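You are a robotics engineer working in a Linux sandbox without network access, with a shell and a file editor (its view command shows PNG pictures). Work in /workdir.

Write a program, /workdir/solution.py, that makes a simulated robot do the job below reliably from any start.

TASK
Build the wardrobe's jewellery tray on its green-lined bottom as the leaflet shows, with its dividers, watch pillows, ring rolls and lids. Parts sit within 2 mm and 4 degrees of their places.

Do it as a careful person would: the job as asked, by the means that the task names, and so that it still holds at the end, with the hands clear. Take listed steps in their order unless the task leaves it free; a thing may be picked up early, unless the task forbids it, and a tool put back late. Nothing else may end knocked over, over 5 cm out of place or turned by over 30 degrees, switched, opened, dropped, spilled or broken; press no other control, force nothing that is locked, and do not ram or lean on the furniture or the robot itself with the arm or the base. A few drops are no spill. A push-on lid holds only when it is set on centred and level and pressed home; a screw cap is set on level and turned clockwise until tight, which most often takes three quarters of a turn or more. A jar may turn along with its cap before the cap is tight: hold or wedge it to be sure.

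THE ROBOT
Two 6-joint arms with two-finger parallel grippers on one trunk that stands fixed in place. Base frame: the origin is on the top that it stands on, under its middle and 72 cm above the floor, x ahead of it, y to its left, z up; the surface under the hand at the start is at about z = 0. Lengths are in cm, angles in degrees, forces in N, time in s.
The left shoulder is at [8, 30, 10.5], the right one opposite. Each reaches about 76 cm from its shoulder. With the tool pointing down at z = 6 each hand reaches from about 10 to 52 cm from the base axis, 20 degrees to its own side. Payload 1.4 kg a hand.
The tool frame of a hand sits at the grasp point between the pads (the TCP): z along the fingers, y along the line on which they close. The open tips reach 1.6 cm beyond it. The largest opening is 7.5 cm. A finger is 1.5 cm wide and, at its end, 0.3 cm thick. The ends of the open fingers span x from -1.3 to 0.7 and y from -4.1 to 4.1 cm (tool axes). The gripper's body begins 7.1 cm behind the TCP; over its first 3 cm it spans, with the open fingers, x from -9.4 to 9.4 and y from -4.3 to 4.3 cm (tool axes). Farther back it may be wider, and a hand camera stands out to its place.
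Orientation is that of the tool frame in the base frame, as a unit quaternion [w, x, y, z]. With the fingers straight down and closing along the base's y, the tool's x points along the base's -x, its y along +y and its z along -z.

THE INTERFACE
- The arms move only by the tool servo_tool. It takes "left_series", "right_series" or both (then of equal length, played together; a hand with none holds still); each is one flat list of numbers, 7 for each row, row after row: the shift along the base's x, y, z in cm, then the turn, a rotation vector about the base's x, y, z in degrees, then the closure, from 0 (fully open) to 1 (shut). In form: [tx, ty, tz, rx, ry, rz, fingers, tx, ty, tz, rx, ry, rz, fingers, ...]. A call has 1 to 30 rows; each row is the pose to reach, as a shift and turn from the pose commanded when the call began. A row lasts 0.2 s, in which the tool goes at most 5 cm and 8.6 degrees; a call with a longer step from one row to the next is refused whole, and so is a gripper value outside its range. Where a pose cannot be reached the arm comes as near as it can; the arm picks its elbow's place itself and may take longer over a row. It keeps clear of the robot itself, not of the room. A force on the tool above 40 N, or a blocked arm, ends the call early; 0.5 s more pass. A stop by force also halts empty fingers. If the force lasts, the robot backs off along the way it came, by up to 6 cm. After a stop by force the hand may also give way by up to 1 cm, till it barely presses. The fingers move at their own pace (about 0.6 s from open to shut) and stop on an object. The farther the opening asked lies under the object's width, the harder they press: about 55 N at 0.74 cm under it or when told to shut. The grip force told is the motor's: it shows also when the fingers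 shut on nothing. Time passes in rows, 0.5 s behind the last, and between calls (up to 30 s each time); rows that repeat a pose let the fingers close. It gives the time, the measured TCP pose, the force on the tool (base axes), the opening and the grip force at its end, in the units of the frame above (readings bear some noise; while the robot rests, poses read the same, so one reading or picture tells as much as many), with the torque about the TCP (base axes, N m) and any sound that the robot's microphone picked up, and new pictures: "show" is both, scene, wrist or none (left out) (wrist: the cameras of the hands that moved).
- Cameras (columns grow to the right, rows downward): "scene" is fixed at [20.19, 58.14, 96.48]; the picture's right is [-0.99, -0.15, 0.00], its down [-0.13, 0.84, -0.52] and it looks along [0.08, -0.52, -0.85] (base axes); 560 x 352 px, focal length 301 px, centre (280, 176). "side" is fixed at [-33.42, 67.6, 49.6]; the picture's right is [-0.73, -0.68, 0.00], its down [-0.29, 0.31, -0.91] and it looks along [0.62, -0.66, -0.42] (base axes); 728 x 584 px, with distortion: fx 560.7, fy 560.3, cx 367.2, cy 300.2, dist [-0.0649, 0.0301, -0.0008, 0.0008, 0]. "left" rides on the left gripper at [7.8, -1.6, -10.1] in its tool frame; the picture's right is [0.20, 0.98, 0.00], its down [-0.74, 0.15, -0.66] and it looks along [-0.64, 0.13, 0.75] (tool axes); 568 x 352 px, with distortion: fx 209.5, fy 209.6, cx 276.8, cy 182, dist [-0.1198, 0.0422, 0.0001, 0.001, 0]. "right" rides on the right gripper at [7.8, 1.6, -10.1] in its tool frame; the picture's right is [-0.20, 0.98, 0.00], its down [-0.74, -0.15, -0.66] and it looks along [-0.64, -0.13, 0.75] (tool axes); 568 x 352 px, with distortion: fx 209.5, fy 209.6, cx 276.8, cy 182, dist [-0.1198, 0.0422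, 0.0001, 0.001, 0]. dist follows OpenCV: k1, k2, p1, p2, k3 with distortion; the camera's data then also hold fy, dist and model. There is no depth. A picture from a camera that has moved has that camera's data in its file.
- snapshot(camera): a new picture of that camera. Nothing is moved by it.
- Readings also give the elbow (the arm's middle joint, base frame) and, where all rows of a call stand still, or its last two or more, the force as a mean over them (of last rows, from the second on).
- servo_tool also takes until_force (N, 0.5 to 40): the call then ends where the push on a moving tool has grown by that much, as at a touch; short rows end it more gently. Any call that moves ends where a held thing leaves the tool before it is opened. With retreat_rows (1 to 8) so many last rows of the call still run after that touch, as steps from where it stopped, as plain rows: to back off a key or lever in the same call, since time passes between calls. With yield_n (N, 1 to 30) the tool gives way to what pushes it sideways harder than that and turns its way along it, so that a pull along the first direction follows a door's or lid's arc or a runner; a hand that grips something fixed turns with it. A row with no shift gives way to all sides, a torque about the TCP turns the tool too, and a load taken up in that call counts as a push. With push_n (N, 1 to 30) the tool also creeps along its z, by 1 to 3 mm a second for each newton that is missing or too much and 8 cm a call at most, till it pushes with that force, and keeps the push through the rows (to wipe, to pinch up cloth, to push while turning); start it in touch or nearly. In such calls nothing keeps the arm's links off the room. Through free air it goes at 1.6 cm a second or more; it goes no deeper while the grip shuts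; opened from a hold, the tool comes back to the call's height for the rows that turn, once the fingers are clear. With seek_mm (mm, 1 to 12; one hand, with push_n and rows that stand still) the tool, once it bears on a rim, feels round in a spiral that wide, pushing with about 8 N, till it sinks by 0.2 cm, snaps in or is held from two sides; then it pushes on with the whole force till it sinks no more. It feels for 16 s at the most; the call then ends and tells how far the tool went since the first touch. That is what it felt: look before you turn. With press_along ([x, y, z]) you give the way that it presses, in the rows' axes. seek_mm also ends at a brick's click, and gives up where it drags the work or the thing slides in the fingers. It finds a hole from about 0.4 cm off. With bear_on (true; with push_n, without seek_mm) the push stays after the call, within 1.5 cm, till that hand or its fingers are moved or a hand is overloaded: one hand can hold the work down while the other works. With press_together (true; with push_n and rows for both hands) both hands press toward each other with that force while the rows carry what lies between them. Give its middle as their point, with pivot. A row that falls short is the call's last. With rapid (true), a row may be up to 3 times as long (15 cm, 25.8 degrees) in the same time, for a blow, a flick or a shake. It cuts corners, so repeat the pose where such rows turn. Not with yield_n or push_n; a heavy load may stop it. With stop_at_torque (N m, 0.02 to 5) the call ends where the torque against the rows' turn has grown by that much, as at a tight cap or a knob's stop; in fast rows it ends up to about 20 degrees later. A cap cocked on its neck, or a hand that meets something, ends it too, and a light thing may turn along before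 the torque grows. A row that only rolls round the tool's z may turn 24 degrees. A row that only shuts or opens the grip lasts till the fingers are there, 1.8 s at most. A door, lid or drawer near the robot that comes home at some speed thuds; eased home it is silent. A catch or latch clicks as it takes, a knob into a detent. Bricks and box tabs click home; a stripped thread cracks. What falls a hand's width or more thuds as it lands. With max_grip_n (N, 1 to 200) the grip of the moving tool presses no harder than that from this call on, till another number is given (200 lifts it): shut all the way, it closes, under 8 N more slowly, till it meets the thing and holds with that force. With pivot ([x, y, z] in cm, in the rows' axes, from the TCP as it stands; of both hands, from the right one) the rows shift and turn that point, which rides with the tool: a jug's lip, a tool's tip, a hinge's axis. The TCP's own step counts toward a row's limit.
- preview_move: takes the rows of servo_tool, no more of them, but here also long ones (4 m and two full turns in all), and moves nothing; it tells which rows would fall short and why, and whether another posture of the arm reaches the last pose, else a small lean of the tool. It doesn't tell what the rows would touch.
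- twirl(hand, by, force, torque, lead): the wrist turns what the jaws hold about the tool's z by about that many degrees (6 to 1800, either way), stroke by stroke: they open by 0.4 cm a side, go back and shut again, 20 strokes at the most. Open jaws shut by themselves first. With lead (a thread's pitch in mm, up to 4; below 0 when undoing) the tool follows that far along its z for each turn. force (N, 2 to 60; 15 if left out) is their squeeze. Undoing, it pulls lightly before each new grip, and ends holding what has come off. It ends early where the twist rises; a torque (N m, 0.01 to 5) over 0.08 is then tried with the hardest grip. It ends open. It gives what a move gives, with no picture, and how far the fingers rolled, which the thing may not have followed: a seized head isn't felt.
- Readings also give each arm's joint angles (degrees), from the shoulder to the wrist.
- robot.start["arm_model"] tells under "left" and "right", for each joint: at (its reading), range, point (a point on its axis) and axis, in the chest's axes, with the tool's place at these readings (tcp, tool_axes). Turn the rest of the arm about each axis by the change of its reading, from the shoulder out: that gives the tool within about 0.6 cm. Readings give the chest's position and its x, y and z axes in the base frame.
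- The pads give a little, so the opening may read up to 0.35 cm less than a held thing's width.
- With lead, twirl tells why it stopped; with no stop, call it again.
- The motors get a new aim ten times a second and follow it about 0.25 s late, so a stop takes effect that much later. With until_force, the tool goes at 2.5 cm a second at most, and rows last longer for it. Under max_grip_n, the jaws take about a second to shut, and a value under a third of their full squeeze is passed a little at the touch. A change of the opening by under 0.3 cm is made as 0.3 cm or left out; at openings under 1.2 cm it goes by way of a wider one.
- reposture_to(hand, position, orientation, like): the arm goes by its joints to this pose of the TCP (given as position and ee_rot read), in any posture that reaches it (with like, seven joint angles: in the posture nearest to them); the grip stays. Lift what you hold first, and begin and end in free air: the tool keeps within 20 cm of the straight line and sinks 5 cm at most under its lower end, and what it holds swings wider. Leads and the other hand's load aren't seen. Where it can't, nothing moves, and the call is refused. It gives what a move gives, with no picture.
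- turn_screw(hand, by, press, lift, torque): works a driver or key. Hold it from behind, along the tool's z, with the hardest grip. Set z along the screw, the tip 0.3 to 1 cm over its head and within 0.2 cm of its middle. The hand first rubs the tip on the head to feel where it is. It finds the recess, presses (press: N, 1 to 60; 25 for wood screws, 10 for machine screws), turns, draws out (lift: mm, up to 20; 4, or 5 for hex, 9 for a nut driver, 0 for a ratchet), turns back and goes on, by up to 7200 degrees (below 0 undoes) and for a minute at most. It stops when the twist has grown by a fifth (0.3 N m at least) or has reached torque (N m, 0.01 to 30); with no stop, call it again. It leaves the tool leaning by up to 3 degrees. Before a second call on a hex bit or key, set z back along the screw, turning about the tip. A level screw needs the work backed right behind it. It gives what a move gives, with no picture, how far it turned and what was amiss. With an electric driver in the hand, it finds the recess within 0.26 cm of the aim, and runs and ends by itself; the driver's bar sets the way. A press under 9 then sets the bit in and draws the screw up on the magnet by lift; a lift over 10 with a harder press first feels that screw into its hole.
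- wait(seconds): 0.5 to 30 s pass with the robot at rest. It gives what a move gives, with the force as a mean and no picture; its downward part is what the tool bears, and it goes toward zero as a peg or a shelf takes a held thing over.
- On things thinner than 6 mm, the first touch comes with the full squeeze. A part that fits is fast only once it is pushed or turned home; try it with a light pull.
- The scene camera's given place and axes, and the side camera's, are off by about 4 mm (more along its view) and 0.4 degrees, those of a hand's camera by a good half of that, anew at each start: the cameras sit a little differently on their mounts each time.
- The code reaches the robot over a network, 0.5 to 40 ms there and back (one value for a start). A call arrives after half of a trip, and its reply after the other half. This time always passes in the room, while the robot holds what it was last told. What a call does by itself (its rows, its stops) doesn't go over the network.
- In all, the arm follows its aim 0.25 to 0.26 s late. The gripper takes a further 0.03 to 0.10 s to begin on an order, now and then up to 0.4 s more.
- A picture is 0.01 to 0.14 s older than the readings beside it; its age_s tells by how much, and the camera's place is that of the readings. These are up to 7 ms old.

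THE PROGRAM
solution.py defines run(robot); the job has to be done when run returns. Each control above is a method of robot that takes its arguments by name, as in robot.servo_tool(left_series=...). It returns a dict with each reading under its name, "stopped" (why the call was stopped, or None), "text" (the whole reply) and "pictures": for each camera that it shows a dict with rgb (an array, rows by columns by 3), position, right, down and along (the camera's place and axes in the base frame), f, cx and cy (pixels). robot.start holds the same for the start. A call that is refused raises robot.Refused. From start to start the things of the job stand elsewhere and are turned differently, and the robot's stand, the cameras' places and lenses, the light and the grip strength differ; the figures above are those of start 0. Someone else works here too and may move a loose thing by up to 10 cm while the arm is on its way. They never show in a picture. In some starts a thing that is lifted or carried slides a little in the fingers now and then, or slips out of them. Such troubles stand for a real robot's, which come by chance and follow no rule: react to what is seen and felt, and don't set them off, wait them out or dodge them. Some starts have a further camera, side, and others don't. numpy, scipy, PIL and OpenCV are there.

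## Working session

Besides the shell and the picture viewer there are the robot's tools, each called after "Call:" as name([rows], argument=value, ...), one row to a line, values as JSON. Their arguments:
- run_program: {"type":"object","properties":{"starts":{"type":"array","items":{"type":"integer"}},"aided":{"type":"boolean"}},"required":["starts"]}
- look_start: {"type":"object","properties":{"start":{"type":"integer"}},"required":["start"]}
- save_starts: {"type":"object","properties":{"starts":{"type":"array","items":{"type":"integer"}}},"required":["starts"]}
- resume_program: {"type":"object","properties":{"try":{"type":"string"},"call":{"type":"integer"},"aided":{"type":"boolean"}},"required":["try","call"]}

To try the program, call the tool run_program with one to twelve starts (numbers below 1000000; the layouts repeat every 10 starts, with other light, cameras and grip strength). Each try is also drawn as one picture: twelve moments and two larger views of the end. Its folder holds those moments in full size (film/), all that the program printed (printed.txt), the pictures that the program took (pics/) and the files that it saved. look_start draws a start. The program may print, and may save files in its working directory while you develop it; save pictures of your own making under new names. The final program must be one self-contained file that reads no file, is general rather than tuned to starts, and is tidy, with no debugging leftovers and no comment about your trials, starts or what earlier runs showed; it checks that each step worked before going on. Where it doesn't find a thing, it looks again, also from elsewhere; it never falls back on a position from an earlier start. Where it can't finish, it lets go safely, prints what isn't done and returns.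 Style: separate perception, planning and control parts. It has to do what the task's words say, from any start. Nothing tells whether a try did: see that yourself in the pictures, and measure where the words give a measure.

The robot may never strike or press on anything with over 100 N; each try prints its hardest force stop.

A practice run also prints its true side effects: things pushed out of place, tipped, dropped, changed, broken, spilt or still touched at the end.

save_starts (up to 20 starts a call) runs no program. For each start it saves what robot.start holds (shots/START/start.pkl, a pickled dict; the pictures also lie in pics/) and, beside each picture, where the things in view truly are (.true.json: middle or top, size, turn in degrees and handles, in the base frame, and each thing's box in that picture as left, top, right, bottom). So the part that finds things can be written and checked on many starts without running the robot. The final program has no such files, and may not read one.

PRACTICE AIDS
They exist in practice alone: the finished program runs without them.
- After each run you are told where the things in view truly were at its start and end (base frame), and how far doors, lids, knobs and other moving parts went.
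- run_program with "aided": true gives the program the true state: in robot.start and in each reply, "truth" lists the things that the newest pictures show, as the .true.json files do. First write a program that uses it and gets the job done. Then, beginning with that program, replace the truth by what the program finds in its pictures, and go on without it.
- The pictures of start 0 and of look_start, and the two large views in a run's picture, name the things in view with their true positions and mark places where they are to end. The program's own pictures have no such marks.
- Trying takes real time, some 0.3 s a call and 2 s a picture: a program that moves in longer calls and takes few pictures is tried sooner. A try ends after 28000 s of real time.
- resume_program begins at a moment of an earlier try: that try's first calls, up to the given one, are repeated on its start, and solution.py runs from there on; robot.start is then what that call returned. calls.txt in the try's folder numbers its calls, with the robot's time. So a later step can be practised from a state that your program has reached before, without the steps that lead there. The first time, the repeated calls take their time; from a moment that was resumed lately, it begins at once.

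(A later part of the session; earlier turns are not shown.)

```bash
cd /workdir && cat src/40_finder.py
```

```text
# ======================================================================================
# Perception: finding things anywhere on the table
# ======================================================================================

CELL = .5
CELLS = np.dstack(np.mgrid[-20:90:CELL, -95:95:CELL])
LEAST_MATCH = .15
WOOD, LIGHT = [WALNUT, PINE, BRASS], [TABLE, CREAM]

# Points at one height in a thing's frame, the materials to be seen there and how much that counts.
Patch = namedtuple('Patch', 'z points materials weight')


def patch(z, x, y, materials, weight):
    """A patch from a middle and a size along each axis."""
    return Patch(round(z, 1), grid(*[middle + size * np.linspace(-.45, .45, min(7, 1 + int(size / .6)))
                                     * (size >= .6) for middle, size in (x, y)]), materials, weight)


def block_patches(size, materials, base=0):
    """A block of some materials, with others around it."""
    length, width, height = size
    top, others = base + height - .3, [m for m in range(UNKNOWN) if m not in materials]
    return [patch(z, (x * length / 3, length / 3), (0, width - .4), materials, .2)
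            for z in (top, base + .3 * height) for x in (-1, 0, 1)] \
        + [patch(top, (s * (length / 2 + 1.3), 1.3), (0, width), others, .35) for s in (-1, 1)] \
        + [patch(top, (0, length), (s * (width / 2 + 1.3), 1), others, .25) for s in (-1, 1)]


def holder_patches(length, board_length):
    """A wooden plate with the ends of its boards standing out."""
    return [patch(1, (x * length / 3, length / 3), (y * 7.5, 2), WOOD, .15) for x in (-1, 0, 1) for y in (-1, 1)] \
        + [patch(1, (s * (length / 2 - 1), 2), (0, 17), WOOD, .3) for s in (-1, 1)] \
        + [patch(.6, (0, length), (s * 10, 1.3), LIGHT, .25) for s in (-1, 1)] \
        + [patch(.6, (s * (board_length / 2 + 1.5), 1.3), (0, 17), LIGHT, .25) for s in (-1, 1)]


def leaflet_patches():
    """The three dark pictures on the sloping sheet, and blank paper beside them."""
    dark = [WALNUT, GREEN, RED, PINE, BRASS]
    return [patch(z, (x, width), (z * .837 - 11.75, 2), materials, .3) for x, z, width, materials in (
        (-15.5, 17, 5, [GREEN]), (-10.3, 3.6, 7, dark), (10, 3.2, 9, dark), (0, 3.2, 7, LIGHT),
        (18, 3.2, 4, LIGHT), (-18.3, 3.2, 3, LIGHT), (15.3, 10, 8, LIGHT))]


def materials_of(kind):
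    material = SHAPES[kind].solids[0].material
    return [PINE, BRASS] if material == PINE else [material]


def ways_to_rest(kind):
    """How a thing may rest, each as its pose over its footprint's middle and its patches."""
    size = SHAPES[kind].size
    if kind == LEAFLET:
        return [(np.eye(4), leaflet_patches())]
    if kind == BOTTOM:
        return [(shift(z=.2), block_patches((23.7, 16.5, 1.3), [GREEN]))]
    if kind == LID:
        return [(np.eye(4), block_patches((8.3, 4.95, 1.2), WOOD))]
    if kind in HELD_IN.values():
        return [(np.eye(4), holder_patches(size[X], 26 if kind == LONG_HOLDER else 17.3))]
    materials = materials_of(kind)
    on_side = shift(z=size[Y] / 2) @ turn(X, 90) @ shift(z=-size[Z] / 2)
    return [(np.eye(4), block_patches(size, materials)),
            (on_side, block_patches(size[[X, Z, Y]], materials))]


class Chart:
    """What several views show of the room, on level grids."""

    def __init__(self, views):
        self.views, self.levels = views, {}
        for view in views:
            view.hide(view.robot)

    def blend(self, z, images):
        """Sums an image of each view over the cells at a height; close, steep views count most."""
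        points, total = np.dstack([CELLS, np.full(CELLS.shape[:2], z)]), 0
        for view, image in zip(self.views, images):
            rays = view.pose[:3, 3] - points
            weight = view.shows(points) * view.focal[0] * rays[..., Z] / (rays ** 2).sum(2)
            total = total + np.maximum(weight, 0)[..., None] * sample(image, view.project(points)[0])
        return total

    def odds(self, z, materials):
        """The odds of some materials in the cells at a height; low where no view shows them."""
        if z not in self.levels:
            total = self.blend(z, [view.materials[..., :UNKNOWN] for view in self.views])
            self.levels[z] = ((total + .03) / (total.sum(2, keepdims=True) + .4)).astype(np.float32)
        return self.levels[z][..., materials].sum(2)

    def table(self):
        """The cells of the table top: the outline of the largest area with its cool hue."""
        cool, seen = cv2.split(self.blend(0, [np.dstack(
            [view.materials[..., TABLE] * (view.warmth < .06), 1 - view.materials[..., UNKNOWN]])
            for view in self.views]))
        areas = ndimage.label(ndimage.binary_opening(cool > .55 * seen + .1, iterations=3))[0]
        largest = np.argwhere(areas == 1 + np.bincount(areas.ravel())[1:].argmax())
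        outline = cv2.convexHull(largest[:, ::-1].astype(np.int32))
        return cv2.fillConvexPoly(np.zeros(areas.shape, np.uint8), outline, 1) > 0

    def matches(self, patches, allowed, count):
        """The best (score, pose) for a set of patches in some cells, no two of them alike."""
        first, span = patches[0], max(norm(p.points, axis=1).max() for p in patches)
        yaws = np.arange(0, 360 if span > 20 else 180, 4 if span > 8 else 7.5)
        turns = turn(Z, yaws)[:, :2, :2].transpose(0, 2, 1)

        def offsets(points):
            return np.rint(points @ turns / CELL).astype(int) @ (CELLS.shape[1], 1)

        anchors = np.flatnonzero(self.odds(first.z, first.materials) > .25)
        cell = (anchors[:, None] - offsets(first.points.mean(0)[None])[:, 0]).ravel()
        way, score = np.tile(np.arange(len(yaws)), len(anchors)), allowed.take(cell, mode='clip') * 1.
        for p in patches:
            cell, way, score = (a[score > LEAST_MATCH] for a in (cell, way, score))
            seen = self.odds(p.z, p.materials).take(cell[:, None] + offsets(p.points)[way], mode='clip')
            score *= seen.mean(1) ** p.weight
        places, found = CELLS.reshape(-1, 2)[cell], []
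        while len(found) < count and (score > LEAST_MATCH).any():
            i = score.argmax()
            found.append((score[i], flat(*places[i], 0, yaws[way[i]])))
            turned = np.abs((yaws[way] - yaws[way[i]] + 90) % 180 - 90)
            score[(norm(places - places[i], axis=1) < 3.5) & (turned < 60)] = 0
        return found


def cell_values(chart, points):
    index = np.clip(np.rint((points[..., :2] - CELLS[0, 0]) / CELL), 0, np.array(chart.shape) - 1)
    return chart[tuple(np.moveaxis(index.astype(int), -1, 0))]


def mark_evidence(body, T, view, others):
    """How much a view speaks for a board's grooves, notches and holes being where they are in
    pose T: they should look different from the wood beside them."""
    points, normals = apply(T, MARKS[body.kind][:, :3]), MARKS[body.kind][:, 3:] @ T[:3, :3].T
    inward = -np.sign(MARKS[body.kind][:, :1]) * T[:3, X]
    rays = view.pose[:3, 3] - points
    lines = points[:, None] + np.array([-.2, 0, .2, 1.3, 1.7])[:, None] * inward[:, None]
    uv, depth = view.project(lines)
    scene = Scene([(b.shape, b.pose) for b in others] + view.robot.things, view.robot.balls)
    free = cast(view.pose[:3, 3], -rays, scene)[0] > 1
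    facing = np.clip((rays * normals).sum(1) / norm(rays, axis=1) - .2, 0, .5)
    weight = free * view.inside(uv).all(1) * (depth.min(1) > 2) * facing \
        * np.clip(norm(uv[:, 3] - uv[:, 1], axis=1) / 1.3 - 2, 0, 8)
    colours = sample(view.rgb, uv) + 8
    beside = colours[:, 3:].mean(1, keepdims=True)
    contrast = (norm(colours[:, :3] - beside, axis=2) / norm(beside, axis=2)).max(1)
    return weight @ (np.minimum(contrast, .45) - .2)


class Finder:
    """Keeps the tracker's list of things complete and true."""

    def __init__(self, tracker):
        self.tracker, self.table, self.rng = tracker, None, np.random.default_rng(0)

    def missing(self, kinds=tuple(SHAPES)):
        return [kind for kind in kinds if len(self.tracker.all(kind)) < 1 + (kind in PLACES)]

    def fit(self, shape, T, views, spread):
        """Slides and turns a shape onto its edges in the views that show it best. Gives its pose
        and the share of its edges that are met."""
        others = [(body.shape, body.pose) for body in self.tracker.bodies]
        middle, share = apply(T, shape.middle), 0

        def edges_in(view):
            scene = Scene([(shape, T)] + others + view.robot.things, view.robot.balls)
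            return expected_edges(view, scene, 1)

        views = [view for view in views if view.shows(apply(T, shape.skin)).mean() > .3]
        views.sort(key=lambda v: norm(v.pose[:3, 3] - middle) / v.focal[0])
        for sizes in (np.array(spread), .3 * np.array(spread)):
            rows = []
            for view in views[:4]:
                if (edges := edges_in(view)) is not None:
                    slopes, strong = view.slopes(edges), edges.worth > .5
                    J = np.c_[slopes[:, :2], np.radians(np.cross(edges.point - T[:3, 3], slopes)[:, Z])]
                    rows.append(np.c_[J * sizes, edge_scores(view, edges, 16)[0]][strong])
            if sum(map(len, rows)) < 12:
                return T, 0
            J, scores = np.split(np.vstack(rows), [3], axis=1)
            step = best_shift(scores, np.zeros(len(J)), J, self.rng)
            T = nudge(T, np.r_[step[:2] * sizes[:2], 0, 0, 0, step[2] * sizes[2]])
            off = (np.arange(scores.shape[1]) - scores.shape[1] // 2) / 2 - (J @ step)[:, None]
            share = (np.minimum(1, 2 * scores) * np.exp(-.5 * (off / 1.5) ** 2)).max(1).mean()
        return T, share

    def guesses(self, kind, chart):
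        """Yields (score, pose, spread) for where a thing may be."""
        for rest, patches in ways_to_rest(kind):
            for score, T in chart.matches(patches, self.table, 4):
                yield score, T @ rest, (.7, .7, 3 + 40 / SHAPES[kind].size[X])
        for holder in self.tracker.all(HELD_IN.get(kind)):
            for y in SLOTS:
                T = holder.pose @ shift(0, y, SLOT_FLOOR)
                top = apply(T, grid(np.linspace(-7, 7, 9), (0,), (0,)))
                odds = chart.odds(round(SHAPES[kind].size[Z] + .5, 1), materials_of(kind))
                yield cell_values(odds, top).mean(), T, (.5, .3, 1)

    def overlaps(self, shape, T):
        core = apply(T, shape.middle + .7 * (shape.skin - shape.middle))
        return any(body.shape.distance(apply(inv(body.pose), core)).min() < -.1
                   or shape.distance(apply(inv(T), body.middle)) < -.1 for body in self.tracker.bodies
                   if body.kind not in (BOTTOM, LONG_HOLDER, SHORT_HOLDER) or T[Z, 3] < .5)

    def find(self, kinds, chart, rough=False):
        """Adds the missing things of some kinds, the best match first."""
        found = []
        for kind in self.missing(kinds):
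            for score, T, spread in self.guesses(kind, chart):
                if score > LEAST_MATCH and not self.overlaps(SHAPES[kind], T):
                    T, share = (T, 1) if rough else self.fit(SHAPES[kind], T, chart.views, spread)
                    found.append((score * share ** 2, share, kind, T))
        for merit, share, kind, T in sorted(found, key=lambda f: -f[0]):
            if self.missing([kind]) and share > .4 and merit > (.3 if rough else .08) and not self.overlaps(SHAPES[kind], T):
                spread = np.array([.3, .3, .03, .3, .3, 1.5]) * (3 if rough else 1) ** np.array([1, 1, 0, 0, 0, 1])
                spread[2:5] = (.2, .7, .7) if kind == BOTTOM else spread[2:5]
                Body(self.tracker, kind, T, spread).merit = merit, share
            else: self.rejected.append((merit, share, kind, T))

    def turn_right(self, body, views, bias=0):
        """Turns a board's model to the way round that its marks show. Tells whether that was
        another than before, and by how much evidence it leads."""
        about = pose(body.shape.middle)
        ways = [np.eye(4)] + [about @ turn(axis, 180) @ inv(about) for axis in (Z, X, Y)]
        ways = ways[:2] if body.kind == SHORT_WALL or body.pose[Z, Z] > .8 and body.parent is None else ways
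        others = [b for b in self.tracker.bodies if b is not body]
        evidence = [sum(mark_evidence(body, body.pose @ way, view, others) for view in views) for way in ways]
        body.evidence = np.array(evidence)
        best = np.argmax(evidence + bias * np.eye(len(ways))[0])
        body.value = body.value @ ways[best]
        return best > 0

    def take_stock(self, views):
        """Drops the loose things that the views do not show, and looks for all that are missing."""
        self.rejected = []
        if self.table is None:
            chart = Chart(views)
            self.table = chart.table()
            self.find((BOTTOM, LEAFLET, ROLL, PILLOW, LID), chart, rough=True)
        self.tracker.review(views)
        chart = Chart(views)
        self.find((BOTTOM, LEAFLET), chart, rough=True)
        self.find((LONG_HOLDER, SHORT_HOLDER), chart)
        self.find(PLACES, chart)
        for body in self.tracker.bodies:
            if body.kind in BOARDS and body.parent is None:
                self.turn_right(body, views)
        return self.tracker.review(views)
```

```bash
cd /workdir && cat src/50_planner.py src/60_arm.py
```

```text
# ======================================================================================
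# Planning: grasps, set-down spots and paths
# ======================================================================================

LIMIT_MARGIN = 2.5      # degrees kept from the joint limits
HALF_TURN = turn(Z, 180)

# A way to hold a part: the tool's pose in the part's frame, the part's width there, the
# opening on the way in, how far back the tips clear the part, and how unwelcome it is.
Grasp = namedtuple('Grasp', 'pose width opening depth cost')

# Where a board is held to be fitted: so that the hand's camera sees the end that goes in first.
FITTING_OFFSET = {LONG_WALL: 6.4, SHORT_WALL: 1.6, LONG_DIVIDER: 6.2, SHORT_DIVIDER: 1.3}

# How far above its place a part first meets the tray, and how far above it is let go.
ENTRY = {LONG_WALL: 1, SHORT_WALL: 4.5, LONG_DIVIDER: 4.5, SHORT_DIVIDER: 4.5,
         ROLL: 3.6, PILLOW: 4.5, LID: 1.3}
RELEASE = {ROLL: 2.25, PILLOW: 1.9}


def is_upright(T):
    return T[Z, Z] > .8


def upright_grasps(kind, fitting, may_lean=False):
    """Grasps from above on a standing part; those for fitting it, or any."""
    length, width, height = SHAPES[kind].size
    offsets, yaws, level, spare = [0], (0, 180), height - .5, 2.4
    if kind == LID:
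        yaws, level, width = range(0, 360, 30), height + .15, 1.2
    elif kind in BOARDS:
        offsets = [FITTING_OFFSET[kind]] if fitting else \
            [x for x in (0, 1.5, -1.5, 6.2, -6.2, 10.5, -10.5) if abs(x) < length / 2 - 2]
    else:
        level, spare = height - .15 - .25 * (kind == PILLOW), 2
    leans = (0, -8, 8, -16, 16) if may_lean else (0,)
    return [Grasp(turn(Z, yaw) @ shift(offset, 0, level) @ turn(X, lean) @ turn(Y, tilt) @ DOWN
                  @ HALF_TURN, width, width + spare, height - level + FINGERTIP + .9,
                  abs(tilt) / 12 + abs(lean) / 3 + abs(offset) / 6 * (not fitting)
                  + .3 * (yaw % 90 > 0))
            for yaw in yaws for offset in offsets for lean in leans
            for tilt in (0, -10, 10, -20, 20, -30, -40)]


def lying_grasps(body):
    """Grasps across the height of a part that lies on its side."""
    length, thickness, height = body.shape.size
    on_side = turn(X, -90 * np.sign(body.pose[Z, Y]))
    level = max(FINGERTIP + .2 - thickness / 2, .2)
    offsets = [x for x in (2.2, -2.2, 4.5, -4.5, 8, -8) if abs(x) < length / 2 - 1]
    return [Grasp(shift(z=height / 2) @ on_side @ turn(Z, yaw) @ shift(offset, 0, level)
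                  @ turn(Y, tilt) @ DOWN @ HALF_TURN, height, height + 2.4, thickness + 1.2,
                  abs(tilt) / 12 + abs(abs(offset) - 4.5) / 6)
            for yaw in (0, 180) for offset in offsets for tilt in (0, -10, 10, -20, 20, -30)]


def seats(kind, place):
    """The poses in which a part fills a place: those without grooves go in either way round."""
    return [place] if kind in (LONG_WALL, SHORT_WALL) else [place, place @ HALF_TURN]


class Planner:
    """Chooses how to hold things and where to move, on the tracker's picture of the room."""

    def __init__(self, tracker):
        self.tracker, self.rng = tracker, np.random.default_rng(0)
        self.tray, self.bare_table = None, None

    # ---------------------------------------------------------------- clearance

    def distance(self, points, skip=()):
        """How far points are from the nearest thing that no hand holds."""
        least = np.full(points.shape[:-1], 99.)
        low, high = points.reshape(-1, 3).min(0), points.reshape(-1, 3).max(0)
        for body in self.tracker.bodies:
            gap = norm(np.maximum(0, np.maximum(low - body.middle, body.middle - high)))
            if body not in skip and not isinstance(body.parent, Hand) \
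                    and gap < norm(body.shape.size) / 2 + 9:
                least = np.minimum(least, body.shape.distance(apply(inv(body.pose), points)))
        return least

    def hand_balls(self, side, q, opening, load):
        """Centres and radii of all that moves with an arm; load is a part and its grasp."""
        hand = self.tracker.hands[side]
        points = finger_points(opening)
        if load:
            points = np.vstack([points, apply(inv(load[1]), load[0].shape.skin)])
        return np.concatenate([hand.balls_at(q), apply_each(hand.pose_at(q), points)], -2), \
            np.r_[BALL_RADII, np.zeros(len(points))]

    def load_of(self, side):
        hand = self.tracker.hands[side]
        return next(((b, inv(b.value)) for b in self.tracker.bodies if b.parent is hand), None)

    def clearance(self, side, q, opening, load=None, skip=(), partner=None):
        """The least distance, for each posture, from the room and from the other arm's balls."""
        centres, radii = self.hand_balls(side, q, opening, load)
        lower = np.flatnonzero(LINK_BALLS[:, 0] < 2)
        upper = np.setdiff1d(np.arange(len(radii)), lower)
        room = np.minimum(self.distance(centres[:, upper], skip), centres[:, upper, Z]) - radii[upper]
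        ends = centres[:, len(BALL_RADII) - 6:, None] - centres[:, None, lower]
        own = norm(ends, axis=3) - radii[len(BALL_RADII) - 6:, None] - radii[lower]
        fixed = MAST_BALLS if partner is None else np.vstack([MAST_BALLS, partner])
        others = cdist(centres.reshape(-1, 3), fixed[:, :3]) - fixed[:, 3]
        others = others.min(1).reshape(len(q), -1) - radii
        return np.min([room.min(1), own.min((1, 2)), others.min(1)], 0)

    def partner_balls(self, side):
        """The balls of the other arm, as it stands."""
        other = self.tracker.hands[other_side(side)]
        return np.c_[self.hand_balls(other.side, other.joints, other.opening,
                                     self.load_of(other.side))]

    # ---------------------------------------------------------------- paths

    def reach(self, side, poses):
        """The joint readings for tool poses, and their margins from the limits."""
        hand = self.tracker.hands[side]
        q = hand.readings_for(poses)
        return q, hand.chain.margin(q)

    def path(self, side, goal):
        """Postures from the present one to the goal: the shortest clear way of many tried."""
        hand, partner, load = self.tracker.hands[side], self.partner_balls(side), self.load_of(side)
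        start = hand.joints

        def clearance(q):
            return self.clearance(side, q, hand.opening, load, partner=partner)

        def length(way):
            return norm(np.diff(way, axis=0) * (1, 1, 1, .6, .6, .4), axis=1).sum()

        ends, ways = clearance(np.array([start, goal])), [np.array([start, goal])]
        for wildness in np.linspace(.1, 1, 260):
            shares = np.sort(self.rng.uniform(-.1, 1.1, self.rng.integers(1, 4)).clip(0, 1))
            stops = start + np.outer(shares, goal - start)
            stops += self.rng.uniform(0, 1) * (RAISED - stops) * (0, 1, 1, 1, 1, 0)
            stops += wildness * self.rng.normal(size=stops.shape) * (12, 10, 12, 12, 6, 35)
            if hand.chain.margin(stops).min() > LIMIT_MARGIN:
                ways.append(np.vstack([start, stops, goal]))
        best, best_lack = None, np.inf
        for way in sorted(ways, key=length):
            q = np.vstack([np.linspace(a, b, 2 + int(np.abs(b - a).max() / 2))[1:]
                           for a, b in zip(way, way[1:])])
            gone = np.cumsum(np.abs(np.diff(np.vstack([start, q]), axis=0)).max(1))
            wanted = np.minimum(3, np.minimum(ends[0] - .2 + gone / 12,
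                                              ends[1] - .2 + (gone[-1] - gone) / 12))
            if (1 - clearance(q[::4]) / np.maximum(wanted[::4], .1)).max() >= best_lack:
                continue
            lack = (1 - clearance(q) / np.maximum(wanted, .1)).max()
            if lack < best_lack:
                best, best_lack = q, lack
            if lack <= 0:
                break
        if best_lack > .7:
            raise Trouble(f'no clear way for the {side} arm')
        return best

    def highest(self, side, T, heights):
        """The tool pose raised by the first of these heights that the arm reaches."""
        poses = np.array([shift(z=height) @ T for height in heights])
        fine = self.reach(side, poses)[1] > LIMIT_MARGIN
        return poses[fine.argmax()] if fine.any() else T

    def rest(self, side):
        """A posture in which an arm is out of the other's way."""
        outward = -1 if side == 'left' else 1
        q = np.array([RAISED + (outward * azimuth, 0, 0, 0, 0, 0) for azimuth in (60, 75, 45, 90)])
        return q[np.argmax(np.minimum(self.clearance(side, q, FULL_OPENING), 5))]

    def viewpoint(self, side, target, lowest, unlike=()):
        """A posture, with the fingers above a height, from which a hand's camera sees the
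        surroundings of a point closely and steeply, and not from where it has before."""
        hand, lens = self.tracker.hands[side], self.tracker.lenses[side]
        azimuth = heading(pose(rotation=np.outer(np.subtract(target, hand.chain.base), (1, 0, 0))))
        q = self.rng.uniform((-45 - azimuth, -45, 40, 55, 30, -112), (45 - azimuth, 50, 135, 84, 150, 112),
                             (5000, 6))
        tools = hand.pose_at(q)
        fine = (tools[:, Z, 3] > lowest) & (hand.chain.margin(q) > LIMIT_MARGIN)
        q, cameras = q[fine], tools[fine] @ self.tracker.cameras[side].value
        points = target + grid((-12, -4, 4, 12), (-12, -4, 4, 12), (0,))
        rays = cameras[:, None, :3, 3] - points
        merit = (lens.shows(apply_each(inv(cameras), points)) * rays[..., Z] ** 2
                 / norm(rays, axis=2) ** 3).mean(1)
        for place in unlike:
            merit *= np.minimum(1, norm(cameras[:, :3, 3] - place, axis=1) / 20)
        q = q[np.argsort(-merit / (1 + np.abs(q - hand.joints).sum(1) / 2000))[:60]]
        room = self.clearance(side, q, hand.opening, self.load_of(side), (), self.partner_balls(side))
        return q[np.argmax(np.minimum(room, 4))]

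    # ---------------------------------------------------------------- grasps

    def ranked(self, side, poses, costs):
        """Of candidates with some tool poses each: (cost, index, postures) of those that the arm
        reaches, the most comfortable first."""
        q, margin = self.reach(side, poses)
        margin = margin.min(1)
        costs = costs + 8 / np.maximum(margin, 1) + np.abs(q[:, 0, 4] - 90) / 60
        return [(costs[i], i, q[i]) for i in np.argsort(costs) if margin[i] > LIMIT_MARGIN + .5]

    def picks(self, side, body, T, grasps):
        """Yields the grasps, with their costs, by which an arm can take a part from pose T."""
        tools = T @ np.array([grasp.pose for grasp in grasps])
        back = np.array([tool @ shift(z=-grasp.depth) for tool, grasp in zip(tools, grasps)])
        poses = np.stack([tools, back, shift(z=2.2) @ tools], 1)
        for cost, i, q in self.ranked(side, poses, np.array([grasp.cost for grasp in grasps])):
            if self.has_room(side, q, grasps[i].opening, (body,), .35):
                yield cost, grasps[i]

    def has_room(self, side, q, opening, skip, least):
        """Whether the fingers clear their surroundings by a little, and the arm by more."""
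        centres, radii = self.hand_balls(side, q, opening, None)
        arm = centres[:, :len(BALL_RADII)]
        return self.clearance(side, q, opening, None, skip).min() > min(least, .1) \
            and (self.distance(arm, skip) - BALL_RADII).min() > .8 \
            and self.distance(centres[:, len(BALL_RADII):], skip).min() > least

    def fittings(self, side, body, places, grasp):
        """Yields (cost, place, seat) for the places that an arm can fill with a grasp."""
        options = [(place, seat) for place in places for seat in seats(body.kind, place)]
        heights = (RELEASE.get(body.kind, 0), ENTRY[body.kind] + 1.3)
        parts = np.array([[self.tray.pose @ shift(z=h) @ seat for h in heights] for _, seat in options])
        in_tray = [b for b in self.tracker.bodies if self.tray in (b, b.parent)] + [body]
        for cost, i, q in self.ranked(side, parts @ grasp.pose, np.zeros(len(options))):
            if self.has_room(side, q, grasp.width + 1, in_tray, .5):
                yield cost, *options[i]

    def fitting_grasps(self, side, body, places):
        """The grasps with which an arm can fill one of the places, costed for that too."""
        found = [(grasp, next(self.fittings(side, body, places, grasp), None))
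                 for grasp in upright_grasps(body.kind, fitting=True)]
        return [grasp._replace(cost=grasp.cost + fit[0]) for grasp, fit in found if fit]

    def direct_pick(self, bodies, places):
        """The best (side, part, grasp) with which a part goes straight to a place, or None."""
        options = []
        for side in SIDES:
            grasps = self.fitting_grasps(side, bodies[0], places)
            for body in bodies:
                if grasps and is_upright(body.pose):
                    options += [(cost, side, body, grasp) for cost, grasp in
                                itertools.islice(self.picks(side, body, body.pose, grasps), 1)]
        return min(options, key=lambda option: option[0])[1:] if options else None

    def relay_pick(self, bodies, places):
        """A (side, part, grasp) with which a part can be put where it can be taken better."""
        for body in bodies:
            upright = is_upright(body.pose)
            grasps = upright_grasps(body.kind, False, may_lean=body.pose[Z, 3] < .5) if upright \
                else lying_grasps(body)
            options = [(cost, side, grasp) for side in SIDES for cost, grasp in
                       itertools.islice(self.picks(side, body, body.pose, grasps), 6)]
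            for _, side, grasp in sorted(options, key=lambda option: option[0]):
                held = squared(grasp)
                if self.spot(side, body, held, places) is not None if upright \
                        else self.hand_over(side, body, held):
                    return side, body, grasp
        return None

    def spot(self, side, body, grasp, places):
        """A pose on the bare table where an arm can leave a part for a fitting grasp, or None."""
        spots = np.array([flat(x, y, 0, yaw) for x, y, yaw in
                          self.rng.uniform((8, -60, -180), (58, 60, 180), (3000, 3))])
        outline = apply_each(spots, body.shape.skin[body.shape.skin[:, Z] < .01])
        room = self.distance(outline + (0, 0, .4), (body,)).min(1)
        spots = spots[(room > 1.5) & self.bare_table.holds(outline)]
        room = room[(room > 1.5) & self.bare_table.holds(outline)]
        tools = spots @ grasp.pose
        poses = np.stack([tools, tools @ shift(z=-grasp.depth), shift(z=2.2) @ tools], 1)
        takers = [(s, grasps) for s in SIDES if (grasps := self.fitting_grasps(s, body, places))]
        ease = np.full(len(spots), np.inf)
        for taker, grasps in takers if len(spots) else ():
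            for other in grasps:
                margin = self.reach(taker, shift(z=3.2) @ spots @ other.pose)[1]
                ease = np.minimum(ease, np.where(margin > 6, other.cost + 12 / margin.clip(1), np.inf))
        costs = ease + 6 / np.minimum(room, 6)
        for cost, i, q in self.ranked(side, poses, costs)[:40] if len(spots) else ():
            if np.isfinite(cost) and self.has_room(side, q, grasp.opening, (body,), .6) and \
                    any(next(self.picks(s, body, spots[i], g), None) for s, g in takers):
                return spots[i]
        return None

    def hand_over(self, side, body, grasp):
        """Where an arm can offer a part that it holds across its height, and the grasp with
        which the other takes it upright: (the part's pose, that grasp), or None."""
        taker = other_side(side)
        offers = np.array([flat(x, y, z, yaw) @ turn(X, roll) @ turn(Y, pitch)
                           for x, y, z, yaw, roll, pitch in self.rng.uniform(
                               (18, -14, 9, -180, -70, -20), (40, 14, 22, 180, 70, 20), (2500, 6))])
        options = []
        for _, i, q in self.ranked(side, (offers @ grasp.pose)[:, None], np.zeros(len(offers)))[:150]:
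            grasps = [g for g in upright_grasps(body.kind, False)
                      if abs(g.pose[X, 3] - grasp.pose[X, 3]) > min(6, body.shape.size[X] / 2)]
            tools = offers[i] @ np.array([g.pose for g in grasps])
            poses = np.stack([tools, tools @ shift(z=-5)], 1)
            options += [(cost + 8 / self.tracker.hands[side].chain.margin(q[0]), i, q, grasps[k], q2)
                        for cost, k, q2 in self.ranked(taker, poses, np.array([g.cost for g in grasps]))[:4]]
        for _, i, q, taken, q2 in sorted(options, key=lambda option: option[0])[:200]:
            giver = np.c_[self.hand_balls(side, q[0], grasp.opening, None)]
            if self.clearance(side, q, grasp.opening, (body, grasp.pose), (body,)).min() > 3 and \
                    self.clearance(taker, q2, taken.opening, None, (body,), giver).min() > 1.5:
                return offers[i], taken
        return None


def squared(grasp):
    """A grasp as it is once the pads have turned the part square to themselves."""
    closing = grasp.pose[:3, Y]
    axis = np.eye(3)[np.abs(closing).argmax()] * np.sign(closing[np.abs(closing).argmax()])
    return grasp._replace(pose=nudge(grasp.pose, np.r_[0, 0, 0, np.degrees(np.cross(closing, axis))]))


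# ======================================================================================
# Control: one arm
# ======================================================================================

ROW_SHIFT, ROW_TURN = 4.3, 7.5      # the longest step from one row to the next

# Shaking the joints by this much from row to row frees them from their friction.
SHAKE = np.array([.6, 1.4, -1.4, .9, .8, .8])


def row_lengths(poses, start):
    """How far poses are from a start, in longest rows."""
    turns = Rotation.from_matrix(poses[:, :3, :3] @ start[:3, :3].T).magnitude()
    return np.maximum(norm(poses[:, :3, 3] - start[:3, 3], axis=1) / ROW_SHIFT,
                      np.degrees(turns) / ROW_TURN)


class Arm:
    """Moves a tool to where it truly has to be, and looks through its camera."""

    def __init__(self, robot, planner, side):
        self.robot, self.planner, self.side = robot, planner, side
        self.tracker, self.hand = planner.tracker, planner.tracker.hands[side]
        self.commanded, self.opening = read_pose(robot.start, side), self.hand.opening

    def posture(self):
        """The posture last commanded."""
        return self.hand.chain.inverse(self.commanded)

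    def play(self, postures, loaded=False, **options):
        """Runs through postures, a row for each or more where it takes that."""
        poses, last = [], self.commanded
        for T in self.hand.chain.forward(postures):
            count = int(row_lengths(T[None], last)[0] - 1e-3) + 1
            poses += list(between(last, T, np.linspace(0, 1, count + 1)[1:]))
            last = T
        closure = float(np.clip(1 - self.opening / FULL_OPENING, 0, 1))
        while poses:
            steps = np.array([difference(T, self.commanded) for T in poses[:30]])
            steps = steps[np.cumsum(norm(steps[:, 3:], axis=1) > 120) == 0]
            rows = np.c_[steps, np.full(len(steps), closure)].ravel().tolist()
            reply = self.robot.servo_tool(**{self.side + '_series': rows}, show='none', **options)
            self.tracker.follow(reply, loaded)
            self.commanded, poses = poses[len(steps) - 1], poses[len(steps):]
            if reply['stopped'] or 'out of reach' in reply['text']:
                self.commanded = read_pose(reply, self.side)
                raise Trouble(f'the {self.side} arm was stopped: {reply["stopped"] or "out of reach"}')

    def postures_for(self, poses):
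        q, margin = self.planner.reach(self.side, np.asarray(poses))
        if margin.min() < .3:
            raise Trouble(f'the {self.side} arm does not reach')
        return q

    def travel(self, goal):
        """Goes to a posture by a clear way."""
        way = self.planner.path(self.side, goal)
        poses, last, stops = self.hand.chain.forward(way), self.commanded, []
        while not stops or stops[-1] < len(way) - 1:
            first = stops[-1] + 1 if stops else 0
            pace = min(1, .3 + .25 * len(stops), .3 + .06 * (len(way) - first))
            within = np.cumsum(row_lengths(poses[first:], last) > pace) == 0
            stops.append(first + max(0, within.sum() - 1))
            last = poses[stops[-1]]
        self.play(way[stops])

    def travel_to(self, T):
        self.travel(self.postures_for(T))

    def lead(self, poses, shake=(1, .25), loaded=False):
        """Leads the tool through poses, a row for each, with the joints shaken loose."""
        q = self.postures_for(poses)
        swings = np.linspace(*shake, len(q)) * (-1) ** np.arange(len(q))
        limits = self.hand.chain.limits + (.2, -.2)
        self.play(np.vstack([np.clip(q + np.outer(swings, SHAKE), *limits.T), q[-1]]), loaded)

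    def aim(self):
        """The true pose that the last command stands for."""
        return self.hand.pose_at(self.posture())

    def ease_to(self, T, pace=.8, settle=9, **options):
        """Goes straight to a pose, by so many cm a row, and settles there."""
        step = difference(T, self.aim())
        count = 1 + int(max(norm(step[:3]), norm(step[3:]) / 4) / pace)
        shares = np.r_[np.linspace(0, 1, count + 1)[1:], np.ones(settle)]
        self.lead(between(self.aim(), T, shares), **options)

    def grip(self, opening, **options):
        self.opening = opening
        self.play([self.posture()] * 4, **options)

    def look(self):
        picture = self.robot.snapshot(camera=self.side)['pictures'][self.side]
        return self.tracker.observe(self.tracker.view(self.side, picture))
```

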